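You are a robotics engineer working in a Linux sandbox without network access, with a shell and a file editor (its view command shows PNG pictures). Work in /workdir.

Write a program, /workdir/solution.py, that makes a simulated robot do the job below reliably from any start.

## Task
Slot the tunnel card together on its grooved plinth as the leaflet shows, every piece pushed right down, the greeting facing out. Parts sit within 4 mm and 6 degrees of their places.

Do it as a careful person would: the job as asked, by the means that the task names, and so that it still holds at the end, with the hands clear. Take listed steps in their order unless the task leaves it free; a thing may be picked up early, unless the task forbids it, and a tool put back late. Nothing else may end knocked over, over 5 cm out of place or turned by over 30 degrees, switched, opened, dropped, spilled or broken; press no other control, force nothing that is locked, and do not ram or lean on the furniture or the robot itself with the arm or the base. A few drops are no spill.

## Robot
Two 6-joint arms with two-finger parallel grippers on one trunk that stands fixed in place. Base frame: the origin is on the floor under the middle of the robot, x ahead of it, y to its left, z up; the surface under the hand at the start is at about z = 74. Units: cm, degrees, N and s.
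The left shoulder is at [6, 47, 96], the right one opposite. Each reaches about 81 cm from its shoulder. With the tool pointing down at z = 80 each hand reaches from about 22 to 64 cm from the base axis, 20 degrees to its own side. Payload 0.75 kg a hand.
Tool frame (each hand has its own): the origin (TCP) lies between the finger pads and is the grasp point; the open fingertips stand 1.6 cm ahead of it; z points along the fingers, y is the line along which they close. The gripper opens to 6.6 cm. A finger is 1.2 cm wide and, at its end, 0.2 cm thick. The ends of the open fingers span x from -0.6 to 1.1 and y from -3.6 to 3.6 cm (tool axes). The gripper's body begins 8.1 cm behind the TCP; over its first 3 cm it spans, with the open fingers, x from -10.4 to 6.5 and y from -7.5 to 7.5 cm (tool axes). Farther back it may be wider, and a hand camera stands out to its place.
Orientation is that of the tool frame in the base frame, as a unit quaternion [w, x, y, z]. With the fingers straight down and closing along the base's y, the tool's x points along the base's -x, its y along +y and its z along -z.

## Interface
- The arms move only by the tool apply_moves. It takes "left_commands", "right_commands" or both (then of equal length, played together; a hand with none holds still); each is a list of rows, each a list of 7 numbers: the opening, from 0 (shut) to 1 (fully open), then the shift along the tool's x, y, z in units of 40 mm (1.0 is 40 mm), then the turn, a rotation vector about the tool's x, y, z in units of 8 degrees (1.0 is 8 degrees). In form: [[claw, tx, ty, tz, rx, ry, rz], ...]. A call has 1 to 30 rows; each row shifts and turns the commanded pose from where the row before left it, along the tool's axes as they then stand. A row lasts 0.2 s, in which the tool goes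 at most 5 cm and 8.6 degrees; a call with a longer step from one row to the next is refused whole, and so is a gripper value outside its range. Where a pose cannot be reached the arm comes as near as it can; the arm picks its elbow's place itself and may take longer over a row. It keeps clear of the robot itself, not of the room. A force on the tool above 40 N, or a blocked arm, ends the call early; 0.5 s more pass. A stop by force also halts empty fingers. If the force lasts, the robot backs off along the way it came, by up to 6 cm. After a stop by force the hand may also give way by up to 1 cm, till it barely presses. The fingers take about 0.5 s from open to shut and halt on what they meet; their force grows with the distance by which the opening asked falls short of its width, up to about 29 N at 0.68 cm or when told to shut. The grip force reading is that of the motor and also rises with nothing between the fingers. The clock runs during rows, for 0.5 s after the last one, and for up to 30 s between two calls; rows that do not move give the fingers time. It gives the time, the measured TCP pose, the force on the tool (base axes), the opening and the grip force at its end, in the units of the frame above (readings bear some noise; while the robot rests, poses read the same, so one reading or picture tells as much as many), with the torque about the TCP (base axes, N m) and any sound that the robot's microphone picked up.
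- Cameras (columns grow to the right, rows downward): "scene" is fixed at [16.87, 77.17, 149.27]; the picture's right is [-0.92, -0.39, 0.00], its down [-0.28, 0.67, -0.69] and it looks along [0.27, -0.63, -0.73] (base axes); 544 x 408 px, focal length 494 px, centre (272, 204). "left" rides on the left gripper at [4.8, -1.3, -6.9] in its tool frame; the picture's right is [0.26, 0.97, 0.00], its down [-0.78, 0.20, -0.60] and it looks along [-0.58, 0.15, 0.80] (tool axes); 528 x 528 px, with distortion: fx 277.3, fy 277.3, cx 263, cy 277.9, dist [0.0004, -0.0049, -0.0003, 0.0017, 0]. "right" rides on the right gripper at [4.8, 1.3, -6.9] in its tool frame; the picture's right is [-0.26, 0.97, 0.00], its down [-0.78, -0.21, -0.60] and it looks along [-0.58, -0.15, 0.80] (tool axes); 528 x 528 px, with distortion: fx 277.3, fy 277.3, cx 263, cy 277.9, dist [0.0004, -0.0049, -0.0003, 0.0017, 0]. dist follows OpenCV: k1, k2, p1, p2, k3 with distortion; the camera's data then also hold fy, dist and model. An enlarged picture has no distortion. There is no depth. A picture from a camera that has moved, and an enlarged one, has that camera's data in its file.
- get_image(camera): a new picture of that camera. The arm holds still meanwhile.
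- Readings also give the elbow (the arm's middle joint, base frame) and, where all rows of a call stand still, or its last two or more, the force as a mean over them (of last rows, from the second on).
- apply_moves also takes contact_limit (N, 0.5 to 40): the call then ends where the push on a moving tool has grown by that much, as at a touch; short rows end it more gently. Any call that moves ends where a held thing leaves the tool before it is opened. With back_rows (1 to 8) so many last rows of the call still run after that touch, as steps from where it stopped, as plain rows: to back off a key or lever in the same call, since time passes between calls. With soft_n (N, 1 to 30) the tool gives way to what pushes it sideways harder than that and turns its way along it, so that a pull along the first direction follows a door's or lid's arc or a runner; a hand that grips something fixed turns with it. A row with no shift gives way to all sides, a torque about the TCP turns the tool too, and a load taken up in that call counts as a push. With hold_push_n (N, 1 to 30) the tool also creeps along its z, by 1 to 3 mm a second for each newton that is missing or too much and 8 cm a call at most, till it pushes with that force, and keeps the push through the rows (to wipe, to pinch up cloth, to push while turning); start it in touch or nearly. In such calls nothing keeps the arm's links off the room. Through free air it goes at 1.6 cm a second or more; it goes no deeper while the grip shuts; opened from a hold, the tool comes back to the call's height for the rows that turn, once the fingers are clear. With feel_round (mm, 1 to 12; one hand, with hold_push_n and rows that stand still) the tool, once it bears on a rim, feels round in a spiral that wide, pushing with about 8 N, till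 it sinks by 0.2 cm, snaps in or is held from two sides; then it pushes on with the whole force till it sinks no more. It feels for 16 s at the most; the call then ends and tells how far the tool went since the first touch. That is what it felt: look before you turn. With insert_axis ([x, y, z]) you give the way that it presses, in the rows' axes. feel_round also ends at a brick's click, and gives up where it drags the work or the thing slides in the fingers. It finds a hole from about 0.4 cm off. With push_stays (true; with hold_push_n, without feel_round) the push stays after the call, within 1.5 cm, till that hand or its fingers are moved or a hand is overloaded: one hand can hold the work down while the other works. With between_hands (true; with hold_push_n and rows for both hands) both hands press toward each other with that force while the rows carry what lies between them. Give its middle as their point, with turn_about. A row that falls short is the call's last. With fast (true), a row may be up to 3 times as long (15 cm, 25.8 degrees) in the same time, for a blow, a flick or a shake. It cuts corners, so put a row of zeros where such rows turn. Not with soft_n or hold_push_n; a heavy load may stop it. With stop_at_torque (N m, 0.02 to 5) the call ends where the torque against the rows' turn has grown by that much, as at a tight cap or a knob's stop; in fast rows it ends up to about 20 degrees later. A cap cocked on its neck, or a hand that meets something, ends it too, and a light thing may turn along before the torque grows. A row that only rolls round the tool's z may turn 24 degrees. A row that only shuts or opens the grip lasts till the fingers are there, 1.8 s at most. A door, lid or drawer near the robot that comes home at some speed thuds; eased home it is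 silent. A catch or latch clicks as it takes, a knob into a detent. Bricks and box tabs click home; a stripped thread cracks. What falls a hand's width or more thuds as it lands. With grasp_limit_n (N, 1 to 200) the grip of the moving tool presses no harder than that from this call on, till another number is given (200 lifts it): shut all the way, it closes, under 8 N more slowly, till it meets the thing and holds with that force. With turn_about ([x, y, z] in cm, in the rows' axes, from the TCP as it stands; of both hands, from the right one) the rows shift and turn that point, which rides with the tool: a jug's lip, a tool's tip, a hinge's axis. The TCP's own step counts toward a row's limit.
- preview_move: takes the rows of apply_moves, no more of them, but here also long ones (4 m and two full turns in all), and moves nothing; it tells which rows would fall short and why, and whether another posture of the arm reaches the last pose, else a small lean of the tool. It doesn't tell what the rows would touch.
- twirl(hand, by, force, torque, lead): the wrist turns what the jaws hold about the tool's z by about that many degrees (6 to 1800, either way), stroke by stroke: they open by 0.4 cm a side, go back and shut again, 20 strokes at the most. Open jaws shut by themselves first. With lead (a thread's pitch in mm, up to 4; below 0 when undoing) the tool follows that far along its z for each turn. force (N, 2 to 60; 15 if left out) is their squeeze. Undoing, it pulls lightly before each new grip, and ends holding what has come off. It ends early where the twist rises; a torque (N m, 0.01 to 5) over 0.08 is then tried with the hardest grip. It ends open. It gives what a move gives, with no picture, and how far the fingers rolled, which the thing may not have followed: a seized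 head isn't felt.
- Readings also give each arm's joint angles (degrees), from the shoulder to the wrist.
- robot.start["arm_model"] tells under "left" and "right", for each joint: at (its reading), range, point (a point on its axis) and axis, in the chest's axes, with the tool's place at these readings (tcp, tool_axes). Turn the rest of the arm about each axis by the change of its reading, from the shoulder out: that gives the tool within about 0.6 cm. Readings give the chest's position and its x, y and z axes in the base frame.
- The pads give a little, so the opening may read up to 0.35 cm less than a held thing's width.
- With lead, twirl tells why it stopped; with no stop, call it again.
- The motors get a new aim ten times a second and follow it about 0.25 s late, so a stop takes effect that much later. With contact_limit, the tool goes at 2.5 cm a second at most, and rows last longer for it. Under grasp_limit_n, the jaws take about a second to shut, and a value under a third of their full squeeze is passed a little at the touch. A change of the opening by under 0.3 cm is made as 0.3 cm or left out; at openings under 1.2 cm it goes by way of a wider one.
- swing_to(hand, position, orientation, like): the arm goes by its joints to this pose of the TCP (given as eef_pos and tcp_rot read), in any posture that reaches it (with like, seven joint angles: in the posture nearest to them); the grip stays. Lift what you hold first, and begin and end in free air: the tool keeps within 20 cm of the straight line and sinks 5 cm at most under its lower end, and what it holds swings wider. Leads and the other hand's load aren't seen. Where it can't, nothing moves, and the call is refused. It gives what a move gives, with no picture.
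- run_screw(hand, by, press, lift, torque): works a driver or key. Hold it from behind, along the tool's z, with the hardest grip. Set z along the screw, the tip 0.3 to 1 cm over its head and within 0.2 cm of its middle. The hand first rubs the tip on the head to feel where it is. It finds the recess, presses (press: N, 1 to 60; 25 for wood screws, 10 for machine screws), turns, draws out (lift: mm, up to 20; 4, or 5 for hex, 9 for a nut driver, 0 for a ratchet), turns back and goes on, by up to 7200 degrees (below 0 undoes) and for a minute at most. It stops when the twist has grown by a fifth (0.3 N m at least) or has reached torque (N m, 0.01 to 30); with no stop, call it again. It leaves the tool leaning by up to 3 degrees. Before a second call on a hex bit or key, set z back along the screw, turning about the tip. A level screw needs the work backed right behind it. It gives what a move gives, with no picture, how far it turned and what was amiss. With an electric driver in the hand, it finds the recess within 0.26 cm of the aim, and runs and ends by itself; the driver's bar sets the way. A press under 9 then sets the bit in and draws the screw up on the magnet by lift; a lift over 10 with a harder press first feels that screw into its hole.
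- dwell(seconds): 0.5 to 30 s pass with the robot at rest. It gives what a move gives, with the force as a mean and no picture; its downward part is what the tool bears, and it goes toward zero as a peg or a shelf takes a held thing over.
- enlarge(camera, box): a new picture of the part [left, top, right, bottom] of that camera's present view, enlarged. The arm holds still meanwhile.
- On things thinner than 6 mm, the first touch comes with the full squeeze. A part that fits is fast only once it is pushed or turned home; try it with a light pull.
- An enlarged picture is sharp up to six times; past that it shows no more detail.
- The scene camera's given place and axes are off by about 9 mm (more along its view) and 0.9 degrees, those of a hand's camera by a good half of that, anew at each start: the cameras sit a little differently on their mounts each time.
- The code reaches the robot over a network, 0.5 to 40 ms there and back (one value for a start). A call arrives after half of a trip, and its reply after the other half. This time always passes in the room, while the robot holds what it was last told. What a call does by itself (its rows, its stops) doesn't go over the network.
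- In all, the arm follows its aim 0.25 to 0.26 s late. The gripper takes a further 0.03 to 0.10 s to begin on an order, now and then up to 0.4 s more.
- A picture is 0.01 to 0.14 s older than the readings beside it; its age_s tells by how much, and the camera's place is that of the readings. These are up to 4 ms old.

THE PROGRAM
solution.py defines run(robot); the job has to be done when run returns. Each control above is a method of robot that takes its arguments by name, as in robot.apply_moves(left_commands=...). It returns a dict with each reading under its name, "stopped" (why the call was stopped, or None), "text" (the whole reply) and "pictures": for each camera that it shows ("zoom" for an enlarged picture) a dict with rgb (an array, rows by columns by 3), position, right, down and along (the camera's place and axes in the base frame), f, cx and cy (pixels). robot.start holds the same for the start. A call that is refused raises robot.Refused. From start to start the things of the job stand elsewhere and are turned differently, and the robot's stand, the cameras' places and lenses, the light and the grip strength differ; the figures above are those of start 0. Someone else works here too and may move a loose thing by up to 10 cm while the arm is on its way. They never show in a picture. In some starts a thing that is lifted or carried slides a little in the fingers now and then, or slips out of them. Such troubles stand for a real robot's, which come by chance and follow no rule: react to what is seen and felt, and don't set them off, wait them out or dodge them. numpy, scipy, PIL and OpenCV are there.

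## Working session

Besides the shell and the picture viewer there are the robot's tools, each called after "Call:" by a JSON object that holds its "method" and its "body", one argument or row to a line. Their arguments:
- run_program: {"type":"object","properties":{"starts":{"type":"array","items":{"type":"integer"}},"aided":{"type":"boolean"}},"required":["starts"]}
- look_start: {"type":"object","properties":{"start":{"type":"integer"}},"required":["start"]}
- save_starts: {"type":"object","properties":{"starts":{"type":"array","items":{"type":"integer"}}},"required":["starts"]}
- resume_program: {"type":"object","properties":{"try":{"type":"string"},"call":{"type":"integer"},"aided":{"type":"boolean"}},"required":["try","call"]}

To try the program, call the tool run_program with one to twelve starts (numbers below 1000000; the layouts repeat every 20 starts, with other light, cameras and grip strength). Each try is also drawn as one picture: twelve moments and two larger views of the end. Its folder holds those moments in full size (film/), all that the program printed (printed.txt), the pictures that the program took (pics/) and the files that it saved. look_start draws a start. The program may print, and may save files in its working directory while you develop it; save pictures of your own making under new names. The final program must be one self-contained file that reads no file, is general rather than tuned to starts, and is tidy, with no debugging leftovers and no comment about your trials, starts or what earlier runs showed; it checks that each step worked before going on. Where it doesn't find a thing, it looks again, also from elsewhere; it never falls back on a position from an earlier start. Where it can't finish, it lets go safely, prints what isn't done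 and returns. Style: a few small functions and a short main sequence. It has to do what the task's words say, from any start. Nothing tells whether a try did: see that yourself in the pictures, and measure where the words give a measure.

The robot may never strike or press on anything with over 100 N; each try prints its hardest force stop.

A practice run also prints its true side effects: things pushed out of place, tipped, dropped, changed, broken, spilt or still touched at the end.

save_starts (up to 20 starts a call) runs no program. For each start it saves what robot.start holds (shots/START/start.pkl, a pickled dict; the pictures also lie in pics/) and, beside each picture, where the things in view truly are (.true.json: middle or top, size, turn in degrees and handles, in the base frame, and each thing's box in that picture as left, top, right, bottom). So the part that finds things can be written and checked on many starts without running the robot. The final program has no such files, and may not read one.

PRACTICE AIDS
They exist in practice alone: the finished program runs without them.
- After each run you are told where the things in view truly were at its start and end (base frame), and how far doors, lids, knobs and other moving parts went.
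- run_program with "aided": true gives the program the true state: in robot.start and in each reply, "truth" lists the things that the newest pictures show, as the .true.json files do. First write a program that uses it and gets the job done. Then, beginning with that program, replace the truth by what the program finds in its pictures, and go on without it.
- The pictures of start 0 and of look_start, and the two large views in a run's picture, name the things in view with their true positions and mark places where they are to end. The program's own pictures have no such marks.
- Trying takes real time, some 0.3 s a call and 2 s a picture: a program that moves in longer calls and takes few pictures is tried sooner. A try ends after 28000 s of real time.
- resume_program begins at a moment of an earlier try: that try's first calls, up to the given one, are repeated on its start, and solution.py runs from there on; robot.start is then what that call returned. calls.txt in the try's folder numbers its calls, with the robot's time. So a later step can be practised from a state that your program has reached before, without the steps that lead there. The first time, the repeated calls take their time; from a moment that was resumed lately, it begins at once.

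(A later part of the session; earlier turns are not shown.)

```bash
cd /workdir; cat src/i_push.py src/j_pick.py
```

```text
# ---------------------------------------------------------------- pushing the plinth round to face the robot

GYRATION, PUSH_HEIGHT = 10.6, PLINTH_TOP - 1.0


def list_pushes():
    """Pushes with a fingertip, as complex numbers in the plinth's frame: place, normal, force and length."""
    return np.array([(1j ** quarter * complex(across * Plinth.half[quarter % 2], -Plinth.half[1 - quarter % 2]),
                      1j ** (quarter + 1), 1j ** (quarter + 1) * np.exp(1j * slant), length)
                     for quarter, across, slant, length in itertools.product(
                         range(4), (-0.8, -0.4, 0, 0.4, 0.8), (-0.3, 0, 0.3), (0.8, 1.7, 3.2, 5.5))]).T


def pushed(place, facing, pushes, share=1.0):
    """Where a share of each push takes a plinth that slides on its corners."""
    point, _, force, length = pushes
    angle = (point.conj() * force).imag / GYRATION ** 2 * length.real * share
    return place + facing * force * length * share * np.exp(0.5j * angle), facing * np.exp(1j * angle)


def rank_pushes(cell, goal):
    """The pushes that bring the plinth toward the goal, best first, each judged with the best one after it."""
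    on_board, pushes = inv(cell.board) @ cell.plinth, list_pushes()
    posts = np.array([complex(x + k * KINDS[cut].foot, y) for cut, x, y in HOLDERS for k in (-1, -0.5, 0, 0.5, 1)])
    posts = posts[abs(posts.real) < 20]

    def cost(place, facing):
        finger = place + facing * (pushes[0] - pushes[1])
        total = 9 * np.clip(2.3 - abs(finger[..., None] - posts).min(-1), 0, None)
        for share in (0.5, 1.0):
            there, turned = pushed(place, facing, pushes, share)
            seen = (posts - there[..., None]) / turned[..., None]
            gap = np.maximum(abs(seen.real) - Plinth.half[0], abs(seen.imag) - Plinth.half[1]).min(-1)
            total = total + 3 * np.clip(1.5 - gap, 0, None) + 3 * np.clip(abs(there.imag + 1) - 6.5, 0, None)
        return total, abs(np.angle(turned, deg=True)) / 4 + 0.7 * abs(there - goal), there, turned

    start = np.array(complex(*on_board[:2, 3])), np.exp(1j * np.radians(heading(on_board)))
    risk, rest, places, facings = cost(*start)
    later = np.add(*cost(places[:, None], facings[:, None])[:2]).min(1)
    return pushes.T[np.argsort(risk + 0.25 * rest + np.minimum(later + 0.5, rest))]


def push_poses(cell, push, tilt, bearing):
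    """The tool's way for a push, with the hand leaning by tilt toward bearing; and the plinth's poses."""
    tool = turn("z", bearing + 180) @ turn("y", -tilt) @ DOWN @ shift(z=-TIP)
    tips = np.vstack([np.linspace(f.corners[:4], f.corners[4:8], 12).reshape(-1, 3) for f in Arm.fingers(tool, 0)])
    tips = tips[tips[:, 2] < PLINTH_TOP - PUSH_HEIGHT]
    way, plinths = [], []
    for share, gap in ((0, 1.0), (0, 0), (0.25, 0), (0.5, 0), (0.75, 0), (1, 0), (1, 0.8)):
        place, facing = pushed(0, 1, push, share)
        plinths.append(cell.plinth @ shift(place.real, place.imag) @ turn("z", np.angle(facing, deg=True)))
        normal = plinths[-1][:3, :3] @ (push[1].real, push[1].imag, 0)
        point = apply(plinths[-1], (push[0].real, push[0].imag, 0)) - normal * (gap + (tips @ normal).max())
        if tool[:3, 2] @ normal < -0.25:
            return None
        way.append(shift(*point[:2], PUSH_HEIGHT) @ tool)
    return way, plinths


def plan_push(cell, goal):
    """The best push that an arm can make with room to spare: the arm and its way."""
    standing = np.vstack([NO_POINTS, *(apply(piece.seat, piece.kind.skin) for piece in cell.placed())])
    fixed = cell.fixtures(["plinth", *(piece.name for piece in cell.placed())])
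    arms = sorted((arm for arm in cell.arms if not arm.load), key=lambda arm: arm.sign * cell.plinth[1, 3])
    for push in rank_pushes(cell, goal):
        for tilt, bearing in itertools.product((15, 30, 45, 55), range(60, 301, 30)):
            way, plinths = push_poses(cell, push, tilt, bearing) or ([], [])
            for arm in arms if way else []:
                poses = [shift(z=5) @ way[0], *way, shift(z=5) @ way[-1]]
                if all(arm.slack(q := arm.joints_for(T)) > 4
                       and cell.rooms(arm, q, np.vstack([fixed, apply(P, standing)]), opening=0).min() > 0.8
                       for T, P in zip(poses, [plinths[0], *plinths, plinths[-1]])):
                    return arm, poses, plinths[-1]
    raise Trouble("the plinth cannot be pushed")


def track_plinth(view, shape, guess):
    """Fits the plinth to a view, from a guess that is off by a centimetre or two."""
    rough = fit([view], shape, guess, (0.9, 0.9, 0.15, 0.3, 0.3, 5))
    return fit([view], shape, rough.pose, (0.2, 0.2, 0.15, 0.3, 0.3, 1))


def refind_plinth(cell, view, shape):
    """Searches a view for the plinth, all round the place where it was."""
    if not cell.placed():
        return detect_plinth(view, cell.plinth[:3, 3], 14, shape, (0.5, 0.5, 0.15, 0.3, 0.3, 2))
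    steps = np.arange(-10, 11, 2.5)
    return max((track_plinth(view, shape, cell.plinth @ shift(x, y) @ turn("z", angle))
                for x, y, angle in itertools.product(steps, steps, (0, -16, 16))), key=lambda f: f.share + f.least)


def locate_plinth(cell, arm):
    """Measures the plinth's pose; searches for it if it is not where it was."""
    shape = Plinth(cell.placed())
    for bearing, elevation in ((15, 62), (-15, 50), (45, 70), (0, 40)):
        cell.watch(arm, patch(cell.plinth[:3, 3], 10, 10), bearing * arm.sign, elevation, 30)
        found = track_plinth(arm.look(apply(cell.plinth, shape.body.corners), 3.0), shape, cell.plinth)
        if found.least < SURE:
            found = refind_plinth(cell, arm.look(), shape)
        if found.least > SURE:
            cell.plinth = level(found.pose, PLINTH_TOP)
            return
    if cell.placed():
        raise Trouble("the plinth is lost from sight")
    cell.plinth = search_plinth(cell, arm)


def push_plinth(cell, goal):
    arm, poses, expected = plan_push(cell, goal)
    cell.park(cell.other(arm))
    cell.travel(arm, arm.joints_for(poses[0]), 0)
    arm.move(poses[1])
    arm.settle(poses[1], poses[2], tolerance=0.3)
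    arm.move(*poses[2:], step=0.8)
    cell.plinth = expected
    locate_plinth(cell, arm)


def arrange(cell):
    """Finds the plinth and the board, and pushes the plinth to the board's front, between the arms,
    till it faces the robot. With pieces on it, it is pushed only if it is well out of that place."""
    locate_plinth(cell, next(arm for arm in cell.arms if not arm.load))
    survey(cell)
    goal, leeway = complex(np.clip(cell.board[1, 3], -2, 3.5), -5.5), 2 if cell.placed() else 1
    for pushes in range(45):
        on_board = inv(cell.board) @ cell.plinth
        if abs(heading(on_board)) < 4 * leeway and abs(complex(*on_board[:2, 3]) - goal) < 1.5 * leeway:
            return survey(cell) if pushes else None
        push_plinth(cell, goal)
    raise Trouble("the plinth would not face the robot")


# ---------------------------------------------------------------- choosing how to hold a piece

PICK_OPENING, RETAKE_OPENING, RELEASE_OPENING = 1.6, 1.1, 0.75
APPROACH, LEAST_ROOM = 3.0, 0.15


@dataclass
class Grasp:
    arm: Arm
    tool: np.ndarray          # the tool's pose in the piece's frame
    cost: float
    seat: np.ndarray = None   # for putting down: the seat,
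    side: int = 0             # the toe that goes first,
    short: float = 0.0        # and how far above its seat it has to be let go


def grasps(cell, piece):
    """Every way to hold a piece: either arm, either side of it, the camera to either side."""
    for (rank, (x, y, tilt)), side, camera in itertools.product(enumerate(piece.kind.grips), (1, -1), (1, -1)):
        axes = np.array([(camera, 0, 0), (0, 0, camera), (0, -1, 0)], float).T
        tool = shift(side * x, y) @ turn("z", -side * tilt) @ pose(axes) @ shift(z=-TIP)
        for arm in cell.arms:
            yield Grasp(arm, tool, 0.04 * rank + 0.1 * (camera != side))


def strain(cell, arm, poses, points, opening):
    """How tight these poses are, for the joints and for room; infinite if they cannot be taken."""
    joints = [arm.joints_for(T) for T in poses]
    slack = min(map(arm.slack, joints))
    if slack < 2:
        return np.inf
    room = min(cell.rooms(arm, q, points, opening=opening, laden=False).min() for q in joints)
    return np.inf if room < LEAST_ROOM else max(0, 0.7 - room) + max(0, 10 - slack) / 20


def takings(cell, piece):
    """The grasps with which a piece can be taken from where it stands."""
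    points = cell.fixtures([piece.name])
    for grasp in grasps(cell, piece):
        T = piece.pose @ grasp.tool
        grasp.cost += strain(cell, grasp.arm, [T, T @ shift(z=-APPROACH), shift(z=3) @ T], points, RELEASE_OPENING)
        if grasp.cost < np.inf:
            yield grasp


def puttings(cell, piece, choice):
    """The ways in which a piece can be seated with these grasps."""
    points = cell.fixtures([piece.name])
    for grasp, seat, side in itertools.product(choice, piece.seats, (1, -1) if piece.kind.tip else (0,)):
        lever = abs(side * piece.kind.toe - apply(grasp.tool, (0, 0, TIP))[0])
        if lever > 5 or (piece.kind.foot < 1 and lever > 1):
            continue
        for short in (0,) if side else (0, 0.6):
            last = shift(y=short) @ grasp.tool
            poses = [last, last @ shift(z=-APPROACH), *(piece.tipped(side, y) @ grasp.tool for y in (-0.5, 1.5))]
            cost = strain(cell, grasp.arm, [cell.plinth @ seat @ T for T in poses], points, RELEASE_OPENING)
            if cost < np.inf:
                yield Grasp(grasp.arm, grasp.tool, grasp.cost + cost + short + 0.03 * lever, seat, side, short)


def meeting(cell, giving, taking):
    """A pose in the air at which a piece can pass from one grasp to the other, or None."""
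    points, best = cell.fixtures(), (0.3, None)
    for x, y, z, tilt in itertools.product((32, 26, 38), (0, 8, -8), (92, 97), (0, 20, -20)):
        T = shift(x, y, z) @ turn("z", -90) @ UPRIGHT @ turn("z", tilt)
        cost = 0
        for one, other in ((giving, taking), (taking, giving)):
            hand = [body.cloud() for body in other.arm.bodies(other.arm.joints_for(T @ other.tool), PICK_OPENING, False)]
            cost += strain(cell, one.arm, [T @ one.tool, T @ one.tool @ shift(z=-APPROACH)],
                           np.vstack([points, *hand]), PICK_OPENING)
        if cost == 0:
            return T
        best = min(best, (cost, T), key=lambda option: option[0])
    return best[1]


def plan(cell, piece):
    """How to take a piece, how to put it down, and where it changes hands if it has to."""
    bearer = cell.bearer(piece)
    takes = [Grasp(bearer, inv(bearer.hold), 0.0)] if bearer else list(takings(cell, piece))
    options = [(put.cost, put, put) for put in puttings(cell, piece, takes)]
    if min((cost for cost, *_ in options), default=np.inf) > 1.5:
        puts = list(puttings(cell, piece, grasps(cell, piece)))
        options += [(take.cost + put.cost + 1.5, take, put) for take in takes for put in puts
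                    if take.arm is not put.arm and hands_apart(take, put)]
    for _, take, put in sorted(options, key=lambda option: option[0])[:12]:
        place = None if take is put else meeting(cell, take, put)
        if take is put or place is not None:
            return take, put, place
    raise Trouble(f"no way to seat the {piece.name}")


def hands_apart(one, other):
    hands = [grasp.arm.hand(grasp.tool, PICK_OPENING) for grasp in (one, other)]
    return all(body.distance(np.vstack([part.cloud() for part in b])) > 0.6 for a, b in (hands, hands[::-1]) for body in a)


# ---------------------------------------------------------------- taking a piece

def rim(shape, T):
    return apply(T, shape.rim[::2, :3])


def locate_piece(cell, arm, piece):
    """Measures how a piece stands in its holder."""
    blockers = cell.blockers(arm, [piece.name, piece.name + " holder"])
    for bearing, elevation in ((20, 50), (-20, 55), (45, 40)):
        outline = np.vstack([rim(piece.kind, piece.pose), rim(piece.kind.holder, piece.holder)])
        cell.watch(arm, outline, bearing * arm.sign, elevation, 20 + piece.kind.height / 2, blockers)
        view = arm.look(outline, 2.0)
        holder = fit([view], piece.kind.holder, piece.holder, (0.4, 0.4, 0.05, 0.3, 0.3, 0.6), blockers)
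        found = fit([view], piece.kind, holder.pose @ UPRIGHT, (0.25, 0.05, 0.08, 2.5, 0.5, 0.2),
                    [*blockers, piece.kind.holder.body.at(holder.pose)])
        if holder.share > 0.5 and found.share > 0.4:
            piece.holder, piece.pose = level(holder.pose, holder.pose[2, 3]), found.pose
            return
    raise Trouble(f"the {piece.name} is not in its holder")


def close_on(cell, grasp, piece, T):
    """Shuts a hand on a piece that has the pose T."""
    arm, opening = grasp.arm, RETAKE_OPENING if piece.state == "standing" else PICK_OPENING
    cell.travel(arm, arm.joints_for(T @ grasp.tool @ shift(z=-APPROACH)), opening)
    arm.move(T @ grasp.tool @ shift(z=-0.3), step=0.8)
    arm.settle(T @ grasp.tool, T @ grasp.tool @ shift(z=1))
    arm.grip(0)
    if not arm.gripping:
        let_go(arm, opening)
        raise Trouble(f"the fingers missed the {piece.name}")
    x, y, _, _, _, angle = untwist(inv(T) @ arm.tool @ inv(grasp.tool))
    arm.load, arm.hold, piece.state = piece, inv(shift(x, y) @ turn("z", angle) @ grasp.tool), "held"


def let_go(arm, opening):
    arm.load = arm.hold = None
    arm.grip(opening)
    arm.move(arm.tool @ shift(z=-APPROACH - 1), step=1.0)


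def pick(cell, grasp, piece):
    close_on(cell, grasp, piece, piece.pose)
    grasp.arm.move(piece.pose @ shift(y=piece.depth + 1.5) @ grasp.tool, step=0.5)


def hand_over(cell, giver, grasp, place):
    piece = giver.load
    cell.travel(giver, giver.joints_for(place @ inv(giver.hold)), 0)
    close_on(cell, grasp, piece, giver.carried)
    let_go(giver, PICK_OPENING)
```

```bash
cd /workdir; cat src/k_insert.py src/z_main.py; cat dev/full.py dev/build.sh dev/mkres.sh
```

```text
# ---------------------------------------------------------------- seating a piece

SEATED = np.array([0.33, 0.3, 0.33])
HOLD_SPREADS = [(0.1, 0.05, 0.1, 0.7, 0.7, 0.7), (0.25, 0.25, 0.15, 1, 1, 2), (0.7, 0.7, 0.15, 1, 1, 7)]
STAND_SPREADS = [(0.1, 0.3, 0.05, 1.5, 0.3, 1.5), (0.3, 0.8, 0.15, 3, 1, 4)]


def watch_seat(cell, watcher, piece, coming=()):
    outline = np.vstack([rim(piece.kind, cell.plinth @ piece.seat @ shift(y=1.5)), rim(BARE_PLINTH, cell.plinth)])
    bearing = heading(cell.plinth) + 90 + watcher.sign * (10 if piece.kind.tip else 50)
    cell.watch(watcher, outline, bearing, 35, 30, coming=coming)


def seat_view(cell, watcher, piece, T):
    """The watcher's picture of the plinth and of a piece that has about the pose T. It measures the plinth anew."""
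    view = watcher.look(np.vstack([rim(piece.kind, T), rim(BARE_PLINTH, cell.plinth)]))
    view.blockers += cell.blockers(watcher, ["plinth", piece.name])
    found = fit([view], Plinth(cell.placed()), cell.plinth, (0.4, 0.4, 0.1, 0.2, 0.2, 1.5), [piece.kind.body.at(T)])
    if found.least < 0.4:
        raise Trouble("the plinth is not where it was")
    cell.plinth = level(found.pose, found.pose[2, 3])
    return view


def measure(cell, arm):
    """Measures with both cameras how the piece lies in the fingers; gives its pose in its seat's frame."""
    piece = arm.load
    arm.play([arm.aim], rest=1)
    if not arm.gripping:
        raise Trouble(f"the {piece.name} is not in the fingers")
    views = [arm.look(), seat_view(cell, cell.other(arm), piece, arm.carried)]
    views[0].blockers += cell.blockers(arm, ["plinth"])
    pinch = shift(*apply(inv(arm.hold), (0, 0, TIP)))
    found = nearest_fit(views, Group([(piece.kind, inv(pinch))]), arm.carried @ pinch, HOLD_SPREADS,
                        [BARE_PLINTH.body.at(cell.plinth)])
    if found.share < 0.4:
        raise Trouble(f"the {piece.name} is not seen in the fingers")
    arm.hold = inv(arm.tool) @ found.pose @ inv(pinch)
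    return inv(cell.plinth @ piece.seat) @ arm.carried


def feet(piece, T):
    """Where a piece's two lower corners are from their places, for its pose T in its seat's frame."""
    corners = np.array([(-piece.kind.foot, 0, 0), (piece.kind.foot, 0, 0)])
    return apply(T, corners) - corners


def bring(cell, put):
    """Sets the other camera to watch the seat and brings the piece over it."""
    arm, watcher, piece = put.arm, cell.other(put.arm), put.arm.load
    over = piece.tipped(put.side, 1.2) @ inv(arm.hold)
    watch_seat(cell, watcher, piece, [body for T in (over @ shift(z=-1.5), inv(arm.hold))
                                      for body in arm.bodies(arm.joints_for(cell.plinth @ piece.seat @ T), 0, False)])
    seat_view(cell, watcher, piece, arm.carried)
    cell.travel(arm, arm.joints_for(cell.plinth @ piece.seat @ over @ shift(z=-1.5)), 0)
    arm.move(cell.plinth @ piece.seat @ over, step=0.8)
    measure(cell, arm)


def slot_in(cell, put, press):
    """Sets the piece on one toe behind its groove and works it forward, rubbing it to and fro against
    friction, till the toe drops in. Then it is laid level and pushed down. Tells whether it went in."""
    arm, piece = put.arm, put.arm.load
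    seat, toe = cell.plinth @ piece.seat, np.array([put.side * piece.kind.toe, 0, 0])
    inward = np.clip(-0.2 * toe[0], -0.35, 0.35)
    lead = np.array([inward, 0, -0.3])

    def tool(height, share=1.0, aside=0.0):
        return seat @ shift(*lead) @ shift(aside) @ piece.tipped(put.side, height, share) @ inv(arm.hold)

    def place():
        return apply(inv(seat) @ arm.carried, toe) - toe - (0, piece.depth, 0)

    arm.settle(tool(0.3), tool(-0.5), apply(arm.hold, toe))
    arm.move(tool(-press), step=0.2)
    drop = -0.2
    while place()[1] > drop:
        along, height, ahead = place()
        if ahead > 0.6 or lead[2] > 1.3:
            return False
        drop = max(min(height, 0.03) - 0.1, -0.2) if ahead > -0.25 else -0.2
        press += np.clip(height, 0, 0.08) + 0.02
        lead += (0.4 * (inward - along), 0, 0.1)
        arm.move(tool(-press, aside=0.3), tool(-press, aside=-0.3), tool(-press), step=0.15)
    lead -= (inward, 0, 0.1)
    for share, sink in ((1, 0.1), (0.8, 0.25), (0.55, 0.35), (0.3, 0.35), (0, 0.4)):
        lead -= 0.4 * place() * (1, 0, 1)
        arm.move(tool(-press - sink, share), step=0.2)
    if feet(piece, measure(cell, arm))[:, 1].max() > piece.depth - 0.2:
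        return False
    arm.move(cell.plinth @ piece.seat @ shift(lead[0], -0.4, lead[2]) @ inv(arm.hold), step=0.2)
    return True


def find_groove(cell, put):
    for press in (0.25, 0.35, 0.2, 0.45):
        if slot_in(cell, put, press):
            return
        put.arm.move(shift(z=1.5) @ put.arm.tool, step=0.4)
        measure(cell, put.arm)
    raise Trouble(f"the {put.arm.load.name} does not find its groove")


def lower(arm, seat, depth, end):
    """Lowers the held piece straight into a seat of some depth, down to the height end.
    Where it catches, it is circled a little."""
    def tool(height, radius=0.0, angle=0.0):
        return seat @ shift(radius * np.cos(angle), height, radius * np.sin(angle)) @ inv(arm.hold)

    arm.settle(tool(depth + 0.2), tool(0))
    for height in np.linspace(depth - 0.4, end, 5):
        arm.move(tool(height), step=0.15)
        for radius in (0.25, 0.45, 0.6):
            if (inv(seat) @ arm.carried)[1, 3] < max(height, 0) + 0.25:
                break
            arm.move(*(tool(height, radius, angle) for angle in np.arange(0, 7, 0.8)), tool(height), step=0.12)


def lock_frames(cell, put):
    """Lowers a strip into the frames' notches, sets the frames upright by it and pushes it down."""
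    arm, piece, lead = put.arm, put.arm.load, 0.0
    lower(arm, cell.plinth @ piece.seat, piece.depth, put.short or -0.2)
    if feet(piece, measure(cell, arm))[:, 1].max() > put.short + 0.5:
        raise Trouble(f"the {piece.name} does not go down")
    for _ in range(6):
        arm.move(cell.plinth @ piece.seat @ shift(lead, put.short or -0.15) @ inv(arm.hold), step=0.06)
        off = (inv(cell.plinth @ piece.seat) @ arm.carried)[0, 3]
        if abs(off) < 0.1:
            break
        lead -= 0.7 * off


def inspect(cell, watcher, piece):
    """Measures a piece that stands at its seat; it counts as seated if it is right down in its place."""
    view = seat_view(cell, watcher, piece, cell.plinth @ piece.seat)
    found = nearest_fit([view], piece.kind, cell.plinth @ piece.seat, STAND_SPREADS, [BARE_PLINTH.body.at(cell.plinth)])
    if found.share < 0.35:
        raise Trouble(f"the {piece.name} is not seen in its place")
    piece.pose = found.pose
    if np.all(abs(feet(piece, inv(cell.plinth @ piece.seat) @ found.pose)) < SEATED):
        piece.state = "seated"


def put_in(cell, piece):
    """Takes a piece from where it is, stands it in its seat and inspects it."""
    take, put, place = plan(cell, piece)
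    if piece.state != "held":
        cell.park(cell.other(take.arm))
        if piece.state == "waiting":
            locate_piece(cell, take.arm, piece)
        pick(cell, take, piece)
    if place is not None:
        hand_over(cell, take.arm, put, place)
    piece.seat = put.seat
    bring(cell, put)
    (find_groove if piece.kind.tip else lock_frames)(cell, put)
    piece.state = "standing"
    let_go(put.arm, RELEASE_OPENING)
    inspect(cell, cell.other(put.arm), piece)


def seat(cell, piece):
    """Seats a piece. One that already stands at its seat gets a second look first."""
    if piece.state == "standing":
        watcher = cell.arms[cell.rng.integers(2)]
        watch_seat(cell, watcher, piece)
        inspect(cell, watcher, piece)
        cell.park(watcher)
    if piece.state != "seated":
        put_in(cell, piece)
    if piece.state != "seated":
        raise Trouble(f"the {piece.name} is not right down in its place")


# ---------------------------------------------------------------- the job

def clear_hands(cell):
    """Lifts the hands out of the work and parks them."""
    for arm in cell.arms:
        if arm.load and not arm.gripping:
            at_seat = norm((inv(cell.plinth @ arm.load.seat) @ arm.carried)[:3, 3]) < arm.load.depth + 1
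            arm.load.state = "standing" if at_seat else "waiting"
            let_go(arm, RELEASE_OPENING)
        above = shift(z=3.5) @ arm.tool
        if arm.tool[2, 3] < PLINTH_TOP + 14 and arm.slack(arm.joints_for(above)) > 0:
            arm.move(above, step=0.6)
    for arm in (cell.last_moved, cell.other(cell.last_moved)):
        cell.park(arm)


def persist(cell, step, *arguments):
    """Does a step. If it fails, things are looked for anew, from other places, and it is tried again."""
    for attempt in range(6):
        cell.variation = cell.rng.normal(0, (15, 5, 1.5)) if attempt else np.zeros(3)
        try:
            if attempt:
                clear_hands(cell)
            if attempt and step is seat:
                arrange(cell)
            return step(cell, *arguments)
        except (Trouble, cell.robot.Refused) as trouble:
            print(f"Setback: {trouble}.")
    raise Trouble("too many setbacks")


def put_back(cell, arm):
    """Stands the held piece in an empty holder."""
    piece, points = arm.load, cell.fixtures()
    for other in (piece, *cell.pieces):
        T = other.holder @ UPRIGHT
        if (other.state != "waiting" and other.kind.foot >= piece.kind.foot
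                and strain(cell, arm, [T @ shift(y=y) @ inv(arm.hold) for y in (0, 3)], points, 0) < np.inf):
            cell.travel(arm, arm.joints_for(T @ shift(y=3) @ inv(arm.hold)), 0)
            lower(arm, T, HOLDER_HEIGHT, 0)
            piece.state, piece.pose = "waiting", T
            return let_go(arm, RELEASE_OPENING)


def withdraw(cell):
    clear_hands(cell)
    for arm in cell.arms:
        if arm.load:
            put_back(cell, arm)
            cell.park(arm)


def run(robot):
    cell = Cell(robot)
    try:
        persist(cell, calibrate)
        persist(cell, arrange)
        for piece in cell.pieces:
            persist(cell, seat, piece)
    except Trouble:
        seated = [piece.name for piece in cell.pieces if piece.state == "seated"]
        print("Not done:", ", ".join(name for name in PIECES if name not in seated))
    try:
        persist(cell, withdraw)
    except Trouble:
        print("Not done: taking the hands away")
import traceback
_run=run; _seat=seat; _look=Arm.look; CELL=[]; SEEN={}
def tpose(t):
    return shift(*t['centre'])@turn('z',t['yaw'])
def report(cell):
    tr=cell.robot.truth
    if not tr: return ''
    P=[t for t in tr if 'plinth' in t['name']]
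    if not P: return 'no plinth'
    P=shift(z=1.2)@tpose(P[0]); out=[]
    for p in cell.pieces:
        c=[t for t in tr if t['name'].split()[0]==p.name.split()[0] or ('strip' in p.name and 'strip' in t['name'])]
        if not c: out.append(p.name[:3]+'?'); continue
        want=apply(p.seat,(0,p.kind.height/2,0)); e,t=min(((apply(inv(P),t['centre'])-want,t) for t in c),key=lambda x:norm(x[0]))
        yaw=wrap(t['yaw']-heading(P@p.seat)); yaw=wrap(2*yaw)/2 if 'strip' in p.name else yaw
        out.append(f"{p.name[:3]} {norm(e):.2f}"+(f"{e}" if 0.2<norm(e)<3 else '')+(f" t{t['tilt']}" if t['tilt']>1 else '')+(f" y{yaw:.0f}" if abs(yaw)>2.5 else ''))
    return ' '.join(out)
def seat(cell,piece):
    CELL[:]=[cell]; k=SEEN[piece.name]=SEEN.get(piece.name,0)+1; checkpoint(cell,piece.name[:5].strip()+('' if k==1 else str(k))); _seat(cell,piece)
def look(s,*a):
    v=_look(s,*a); v.rgb=np.asarray(v.rgb,'uint8'); pickle.dump(freeze(v),open(f'v{s.robot.n}.pkl','wb'))
    if s.robot.truth: open('truth.txt','a').write(f"{s.robot.n} "+'; '.join(f"{t['name'][:6]} {t['centre']} {t['yaw']} {t['tilt']}" for t in s.robot.truth if 'yaw' in t and 'tilt' in t and 'centre' in t)+'\n')
    return v
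Arm.look=look
def after(name,f):
    g=globals()[name]
    def w(*a,**k):
        r=g(*a,**k); f(r,sys._getframe(1),*a,**k); return r
    globals()[name]=w
def _f(r,fr,views,shape,guess,spread,blockers=()):
    who=fr.f_code.co_name
    if who=='<listcomp>': who=fr.f_back.f_code.co_name
    if who=='nearest_fit': print(f'{r.share:.2f}',end=' ')
    elif who=='locate_piece': print('L',round(r.share,2),untwist(inv(guess)@r.pose))
    elif who=='seat_view': print('P',round(r.least,2),untwist(inv(guess)@r.pose)[[0,1,5]],end=' ')
after('fit',_f)
after('nearest_fit',lambda r,fr,v,s,guess,*a:print('d',untwist(inv(guess)@r.pose),end=' '))
after('measure',lambda r,fr,cell,arm:print('at',untwist(r),cell.robot.n))
after('inspect',lambda r,fr,cell,w,p:print('INSPECT',feet(p,inv(cell.plinth@p.seat)@p.pose).ravel(),p.state,cell.robot.n))
after('slot_in',lambda r,fr,*a:print('CATCH',r))
after('calibrate',lambda r,fr,cell:print('cal',cell.robot.n,*(a.errors for a in cell.arms),sep='\n'))
after('match_board',lambda r,fr,*a:print('board',untwist(r[0])[[0,1,5]],round(r[1],2)))
after('push_plinth',lambda r,fr,cell,g:print('push',untwist(inv(cell.board)@cell.plinth)[[0,1,5]],cell.robot.n))
after('close_on',lambda r,fr,cell,g,p,T:print('closed',untwist(inv(T@g.tool)@g.arm.tool)[:3],g.arm.width,cell.robot.n))
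def _d(g):
    t=apply(g.tool,(0,0,TIP)); return f"{g.arm.side[0]}{t[0]:+.1f}/{np.degrees(np.arctan2(-g.tool[0,2],-g.tool[1,2])):+.0f}{'c' if g.tool[0,0]>0 else 'h'}"
after('plan',lambda r,fr,cell,p:print('\n==',p.name,p.state,_d(r[0]),_d(r[1]),round(r[1].cost,2),r[1].side,r[1].short,cell.robot.n))
_move=Arm.move
def move(s,*a,**k):
    _move(s,*a,**k); fr=sys._getframe(1); who=fr.f_code.co_name; L=fr.f_locals
    if who=='slot_in': print(('|' if 'sink' in L else ' ')+','.join('%.0f'%c for c in 100*L['place']()),end='')
    if who=='lower': print((inv(L['seat'])@s.carried)[:3,3],end='')
    if who=='lock_frames': print('c',(inv(L['cell'].plinth@L['piece'].seat)@s.carried)[:3,3],end='')
Arm.move=move
_Trouble_init=Trouble.__init__
def _ti(s,*a):
    _Trouble_init(s,*a); print('\nRAISED',' < '.join(f.name for f in traceback.extract_stack()[-2:-9:-1]),PROXY[0].n if PROXY else '')
Trouble.__init__=_ti; PROXY=[]
def logged(job,robot):
    out=sys.stdout; log=open('log.txt','w'); sys.stdout=log
    try: job()
    except SystemExit: pass
    except Exception as e:
        traceback.print_exc(file=log); print('Not done: CRASH',repr(e))
    finally:
        sys.stdout=out; log.close(); t=open('log.txt').read().split('\n')
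        print('\n'.join([l[l.find('Setback'):][9:150] for l in t if 'Setback' in l]+[l[l.find('Not done'):] for l in t if 'Not done' in l]))
        if CELL and robot.start.get('truth') is not None:
            CELL[0].robot.get_image(camera='scene'); r=report(CELL[0]); print(r); open('log.txt','a').write('REPORT '+r+'\n')
def run(robot):
    PROXY[:]=[Proxy(robot)]; logged(lambda:_run(PROXY[0]),robot)
_travel=Cell.travel
def travel(s,arm,goal,opening):
    _travel(s,arm,goal,opening); open('sag.txt','a').write(' '.join('%.3f'%x for x in (arm.sign,bool(arm.load),*arm.aim,*(arm.command-arm.joints)))+'\n')
Cell.travel=travel
#!/bin/bash
cd /workdir; if [ -n "$1" ]; then cat src/*.py dev/devlib.py dev/$1.py > solution.py; else cat src/*.py > solution.py; fi; python3 -m py_compile solution.py && wc -l solution.py
#!/bin/bash
# usage: mkres.sh TRY CK [N pieces] [extra file] -> builds solution.py that resumes from that checkpoint
cd /workdir; cat dev/full.py > dev/res.py; [ -n "$4" ] && cat dev/$4.py >> dev/res.py; cat >> dev/res.py <<F
def run(robot):
    cell=restore(robot,'/workdir/runs/$1/ck_$2.pkl'); PROXY[:]=[cell.robot]
    def job():
        try:
            for piece in [p for p in cell.pieces if p.state!='seated'][:${3:-1}]: persist(cell,seat,piece)
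        except Trouble as t: print('Not done',t)
        persist(cell,withdraw)
    logged(job,robot)
F
dev/build.sh res; python3 -c "
import pickle; print('call',pickle.load(open('/workdir/runs/$1/ck_$2.pkl','rb'))['n'])"
```

```bash
cd /workdir; cat dev/x14.py dev/var.py dev/devlib.py dev/off.py dev/tr.sh dev/st.py dev/sh.py; ls runs | tail -20; cat src_bak_0700/k_insert.py | sed -n 55,105p
```

```text
def slot_in(cell, put, press, saw=0.3, dz=0.1, grow=0.0, st=0.15):
    arm, piece = put.arm, put.arm.load
    seat, toe = cell.plinth @ piece.seat, np.array([put.side * piece.kind.toe, 0, 0])
    inward = np.clip(-0.2 * toe[0], -0.4, 0.4)
    lead = np.array([inward, 0, -0.3])

    def tool(height, share=1.0, aside=0.0):
        return seat @ shift(*lead) @ shift(aside) @ piece.tipped(put.side, height, share) @ inv(arm.hold)

    def place():
        return apply(inv(seat) @ arm.carried, toe) - toe - (0, piece.depth, 0)

    arm.settle(tool(0.3), tool(-0.5), apply(arm.hold, toe))
    arm.move(tool(-press), step=0.2)
    drop = -0.2
    while place()[1] > drop:
        along, height, ahead = place()
        if ahead > 0.6 or lead[2] > 1.3:
            return False
        drop = max(min(height, 0.03) - 0.1, -0.2) if ahead > -0.25 else -0.2
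        press += np.clip(height-0.06, 0, 0.08) + grow
        lead += (0.4 * (inward - along), 0, dz)
        arm.move(tool(-press, aside=saw), tool(-press, aside=-saw), tool(-press), step=st)
    lead -= (0.6*inward, 0, 0.1)
    for share, sink in ((1, 0.15), (0.8, 0.3), (0.55, 0.4), (0.3, 0.45), (0, 0.5)):
        lead -= 0.4 * place() * (1, 0, 1)
        arm.move(tool(-press - sink, share), step=0.2)
    return True
def find_groove(cell,put):
    global LEAN
    res={}; tip0=put.arm.load.kind.tip
    for k in range(NT*len(VAR)):
        v=dict(VAR[k%len(VAR)]); name=str(v).replace("'",'').replace(' ',''); LEAN=v.pop('lean',3); arm=put.arm; piece=arm.load; piece.kind.tip=v.pop('tip',tip0)
        arm.move(cell.plinth@piece.seat@piece.tipped(put.side,1.2)@inv(arm.hold),step=.8); measure(cell,arm)
        P=cell.plinth; H=arm.hold; print('lean',name,end=':')
        ok=slot_in(cell,put,v.pop('press',0.25),**v); print(); low=feet(piece,measure(cell,arm))[:,1].max()
        res.setdefault(name,[]).append(f"{'ok' if ok and low<1 else 'NO'}/{norm((inv(P)@cell.plinth)[:2,3]):.2f}/{untwist(inv(H)@arm.hold)[5]:+.0f}")
        arm.move(shift(z=2.4 if ok else 1.2)@arm.tool,step=.4)
    for n,r in res.items(): print('Not done',n,' '.join(r))
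    raise SystemExit
exec(open('/workdir/dev/var.py').read())
NT=4; VAR=[dict(),dict(tip=8),dict(tip=8,saw=0.15),dict(tip=8,saw=0),dict(tip=8,press=0.12),dict(tip=11)]


# ---- dev only
import os, pickle, time, sys
from PIL import Image
np.set_printoptions(precision=2, suppress=True, linewidth=170)
class Proxy:
    def __init__(s, robot, n=0): s._r=robot; s.n=n; s.start=robot.start; s.Refused=robot.Refused; s.truth=robot.start.get('truth')
    def __getattr__(s, name):
        f=getattr(s._r,name)
        def call(**kw):
            r=f(**kw); s.n+=1
            if r.get('truth'): s.truth=r['truth']
            return r
        return call
def freeze(o):
    if isinstance(o,(list,tuple)): return type(o)(freeze(x) for x in o)
    if isinstance(o,dict): return {k:freeze(v) for k,v in o.items()}
    if isinstance(o,Proxy): return None
    if isinstance(o,Arm): return ('@arm',o.side)
    if type(o).__name__ in ('View','Body','Piece','Fit'): return ('@obj',type(o).__name__,freeze({k:v for k,v in o.__dict__.items() if k not in('kind',)}))
    return o
def thaw(o,cell=None):
    if isinstance(o,tuple) and len(o) and isinstance(o[0],str):
        if o[0]=='@arm': return cell.arms[o[1]=='right']
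        if o[0]=='@obj':
            c=globals()[o[1]]; x=c.__new__(c); x.__dict__.update(thaw(o[2],cell))
            if o[1]=='Piece': x.kind=KINDS[PIECES[x.name][0]]
            return x
    if isinstance(o,(list,tuple)): return type(o)(thaw(x,cell) for x in o)
    if isinstance(o,dict): return {k:thaw(v,cell) for k,v in o.items()}
    return o
def checkpoint(cell,name):
    d=dict(n=cell.robot.n,cell=freeze({k:v for k,v in cell.__dict__.items() if k!='arms'}),arms=[freeze(a.__dict__) for a in cell.arms])
    pickle.dump(d,open(f'ck_{name}.pkl','wb')); print('CHECKPOINT',name,cell.robot.n)
def restore(robot,path):
    d=pickle.load(open(path,'rb')); cell=Cell.__new__(Cell); cell.arms=[Arm.__new__(Arm),Arm.__new__(Arm)]
    for a,x in zip(cell.arms,d['arms']): a.__dict__.update(thaw(x,cell))
    cell.__dict__.update(thaw(d['cell'],cell))
    cell.robot=Proxy(robot,d['n']) if robot else None
    cell.__dict__.setdefault('last_moved',cell.arms[0])
    for a in cell.arms: a.robot=cell.robot
    return cell
def keep(name,view):
    pickle.dump(freeze(view),open(name+'.pkl','wb')); Image.fromarray(view.rgb.astype('uint8')).save(name+'.png')
def load(path): return thaw(pickle.load(open(path,'rb')))
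def draw(view,items,name,blockers=(),k=2):
    im=cv2.resize(view.rgb.astype('uint8'),None,fx=k,fy=k,interpolation=cv2.INTER_CUBIC)
    for shape,T in items:
        e=shape.edges(apply(inv(T),view.camera[:3,3])); P=apply(T,e[:,:3]); ok=view.sees(P,blockers)
        for p in (view.pixels(P)[ok]+.5)*k-.5: cv2.circle(im,tuple(int(round(c*16)) for c in p),14,(0,255,0),-1,cv2.LINE_AA,4)
    Image.fromarray(im).save(name)
def true(cell,name,k=0):
    return [t for t in cell.robot.truth if name in t['name']][k]
import glob
exec(''.join(open(f).read() for f in sorted(glob.glob('/workdir/src/*.py')))+open('/workdir/dev/devlib.py').read())
def grid(view,T,half,scale,step=1.0):
    im=np.nan_to_num(view.plan(T,half,scale)); im=(255*(im/255)**.75).astype('uint8')[::-1].copy(); ov=im.copy()
    H,W=im.shape[:2]
    for x in np.arange(-int(half[0]),half[0],step):
        u=int(round((x+half[0])*scale-.5)); cv2.line(ov,(u,0),(u,H),(255,0,0) if x==0 else (0,255,255),1); cv2.putText(im,'%g'%x,(u+2,12),0,.4,(255,255,0))
    for y in np.arange(-int(half[1]),half[1],step):
        v=int(round((half[1]-y)*scale-.5)); cv2.line(ov,(0,v),(W,v),(255,0,0) if y==0 else (0,255,255),1); cv2.putText(im,'%g'%y,(2,v-2),0,.4,(255,255,0))
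    return cv2.addWeighted(im,.7,ov,.3,0)
def stack(ims,name='/workdir/pics/a.png',cols=1):
    h=max(i.shape[0] for i in ims); w=max(i.shape[1] for i in ims)
    if cols==1: out=np.vstack([np.pad(i,((0,4),(0,w-i.shape[1]),(0,0))) for i in ims])
    else:
        ims=[np.pad(i,((0,h+4-i.shape[0]),(0,w+4-i.shape[1]),(0,0))) for i in ims]; ims+=[ims[0]*0]*(-len(ims)%cols)
        out=np.vstack([np.hstack(ims[k:k+cols]) for k in range(0,len(ims),cols)])
    Image.fromarray(out).save(name)
import json
def layout(s):
    class Rb: pass
    rb=Rb(); rb.start=pickle.load(open(f'/workdir/shots/{s}/start.pkl','rb')); T={}
    for f in glob.glob(f'/workdir/shots/{s}/pics/*.true.json'):
        for t in json.load(open(f))['things']: T[t['name']]=t
    cell=Cell(rb); b=T['grey project board']; p=T['grooved plinth']
    cell.board=shift(*b['centre'])@turn('z',b['yaw']); cell.plinth=shift(*p['centre'][:2],77.5)@turn('z',p['yaw'])
    cell.pieces=[Piece(n,shift(*HOLDERS[k][1:])) for n,k in zip(PIECES,(0,4,2,3,1,5,6,9,8,7))]
    for q in cell.pieces: q.holder=cell.board@q.berth; q.pose=q.holder@UPRIGHT
    for a in cell.arms: a.joints=a.aim=HOME
    return cell
grep "^lean" runs/$1*/log.txt | sed 's/^lean //; s/P [01].*//;  s/ -\?[0-9]*,\(-\?[0-9]*,-\?[0-9]*\)/ \1/g; s/|.*//' | sort -s -t'}' -k1,1 | cut -c1-200
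import sys,glob,re
for R in sorted(glob.glob(f'/workdir/runs/{sys.argv[1]}*')):
    t=open(R+'/log.txt').read(); row=[]
    for blk in t.split('\n== ')[1:]:
        P=[[float(x) for x in m.split()] for m in re.findall(r'P [01]\.\d+ \[([^\]]*)\]',blk)][2:]
        mv=sum((p[0]**2+p[1]**2)**.5+abs(p[2])*.12 for p in P)
        row.append(blk[:3]+('F'*blk.count('CATCH False'))+('!' if 'Setback' in blk else '')+f' {mv:.1f}')
    print(R[-2:] if R[-3]=='t' else R[-3:],' '.join(row))
exec(open('/workdir/dev/off.py').read())
# usage: sh.py run first last [size]
R=glob.glob(f'runs/{sys.argv[1]}*')[0]; a,b=int(sys.argv[2]),int(sys.argv[3]); z=int(sys.argv[4]) if len(sys.argv)>4 else 330; ims=[]
for k in range(a,b+1):
    if os.path.exists(f'{R}/v{k}.pkl'):
        v=load(f'{R}/v{k}.pkl'); up=v.camera[:3,:3].T@(0,0,1); n=int(round(np.arctan2(up[0],-up[1])/np.pi*2))
        im=np.rot90(cv2.resize(v.rgb.astype('uint8'),(z,z),interpolation=cv2.INTER_AREA),n).copy(); cv2.putText(im,str(k),(4,16),0,.6,(0,255,0),2); ims.append(im)
stack(ims,cols=min(len(ims),max(1,1400//z)))
039_start66
039_start67
039_start68
039_start69
039_start70
039_start71
040_start61
041_start61
042_start67
043_start67
044_start67
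045_start65
046_start67
047_start65
048_start65
049_start65
050_start65
051_start65
052_start70
053_start62
    seat_view(cell, watcher, piece, arm.carried)
    T = cell.plinth @ piece.seat @ piece.tipped(put.side, put.lean, -0.3 * abs(put.side), 1.2) @ inv(arm.hold)
    cell.travel(arm, arm.joints_for(T @ shift(z=-1.5)), 0)
    arm.move(T, step=0.8)
    measure(cell, arm)


def slot_in(cell, put, press):
    """Sets the piece, leaning forward, on one toe behind its groove and draws it forward till the toe drops in.
    Then it is stood upright, laid level and pushed down. Tells whether it went in."""
    arm, piece, lead = put.arm, put.arm.load, np.zeros(3)
    seat, toe = cell.plinth @ piece.seat, np.array([put.side * piece.kind.toe, 0, 0])

    def tool(ahead, height, tip=1.0, lean=1.0):
        return seat @ shift(*lead) @ piece.tipped(put.side, lean * put.lean, ahead, height, tip) @ inv(arm.hold)

    def place():
        return apply(inv(seat) @ arm.carried, toe) - toe - (0, piece.depth, 0)

    arm.settle(tool(-0.3, 0.3), tool(0, -0.5), apply(arm.hold, toe))
    arm.move(tool(-0.3, -press), step=0.2)
    top = np.clip(place()[1], -0.1, 0.08)
    for ahead in np.arange(-0.12, 1.3, 0.13):
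        _, height, advance = place()
        if advance > 0.5 or (advance > -0.1 and height < top - 0.1):
            break
        press += np.clip(height - top + 0.03, 0, 0.1)
        lead[0] -= 0.4 * place()[0]
        arm.move(tool(ahead, -press), step=0.06)
    lead[2] = ahead / 2
    for tip, lean, sink in ((1, 0.5, 0.1), (1, 0, 0.2), (1, 0, 0.35), (0.6, 0, 0.35), (0.3, 0, 0.35), (0, 0, 0.4)):
        if tip < 1 and place()[1] > -0.15:
            return False
        lead -= 0.5 * place() * (1, 0, 1)
        arm.move(tool(0, -press - sink, tip, lean), step=0.2)
    if feet(piece, measure(cell, arm))[:, 1].max() > piece.depth - 0.2:
        return False
    arm.move(cell.plinth @ piece.seat @ shift(lead[0], -0.4, lead[2]) @ inv(arm.hold), step=0.2)
    return True


def find_groove(cell, put):
    for press in (0.25, 0.35, 0.2, 0.45):
        if slot_in(cell, put, press):
            return
        put.arm.move(shift(z=1.5) @ put.arm.tool, step=0.4)
        measure(cell, put.arm)
    raise Trouble(f"the {put.arm.load.name} does not find its groove")


def lower(arm, seat, depth, end):
```

```bash
cd /workdir; bash dev/tr.sh 053; grep -c . runs/053*/log.txt; grep "^Not done\|==" runs/053*/log.txt | head -20
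```

```text
{}: 5,-35 3,-32 2,-22 1,-10 2,-5 -2,-2 -0,3 -2,9 -1,21 -6,37 -5,49 -4,64
{}: -0,-22 1,-29 -1,-23 -2,-16 -1,-11 -3,-4 -2,5 -3,20 -3,23 -5,26 -5,35 -2,45 -2,46 -4,62
{}: 6,-36 8,-24 6,-14 6,-9 -5,11 -30,15
{}: 9,-34 10,-26 15,-23 15,-22 9,-16 8,-8 6,-2 4,8 5,16 5,25 4,33 6,45 5,51 6,59 6,65
{}: 9,-49 11,-26 11,-20 8,-9 8,3 6,11 4,20 4,22 6,28 3,36 2,40 3,53 2,65
{tip:11}: 8,-37 9,-31 10,-16 10,-5 8,3 -10,13
{tip:8}: -2,-38 -0,-43 1,-49 -1,-34 -1,-28 -2,-15 -0,-0 -2,3 -7,17 -5,32 -2,46 -3,48 -4,60
{tip:8}: 7,-30 9,-18 9,-17 11,-4 11,0 11,6 9,19 6,32 -25,40
{tip:8}: 28,-44 27,-23 29,-13 28,-1 27,3 21,13 23,11 20,16 19,23 18,24 16,37 16,43 12,42 11,52 7,64
{tip:8,press:0.12}: 5,-26 6,-20 3,-11 7,-5 5,1 -10,13
{tip:8,saw:0}: 10,-44 10,-35 11,-27 11,-20 11,-11 8,-6 10,1 9,6 10,10 10,14 8,15 8,23 9,35 8,37 6,47 -13,72
{tip:8,saw:0}: 15,-46 13,-38 16,-35 13,-29 13,-22 13,-19 13,-10 13,-10 11,-2 12,-1 11,4
{tip:8,saw:0.15}:
{tip:8,saw:0.15}: 4,-32 4,-21 7,-18 6,-1 6,-7 5,18 -19,20
{tip:8,saw:0.15}: 9,-33 8,-22 6,-18 10,-10 7,-10 8,-10 7,8 -9,28
169
== white frame waiting l-5.1/-45h l-5.1/-45h 0.26 -1 0 291
== white frame held l-5.1/-45h l-5.1/-45h 0.25 -1 0 346
== white frame held l-4.9/-72h r+5.1/+45c 0.26 1 0 421
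== white frame held r+4.9/+48c r+4.9/+48c 0.42 1 0 620
Not done too many setbacks
```

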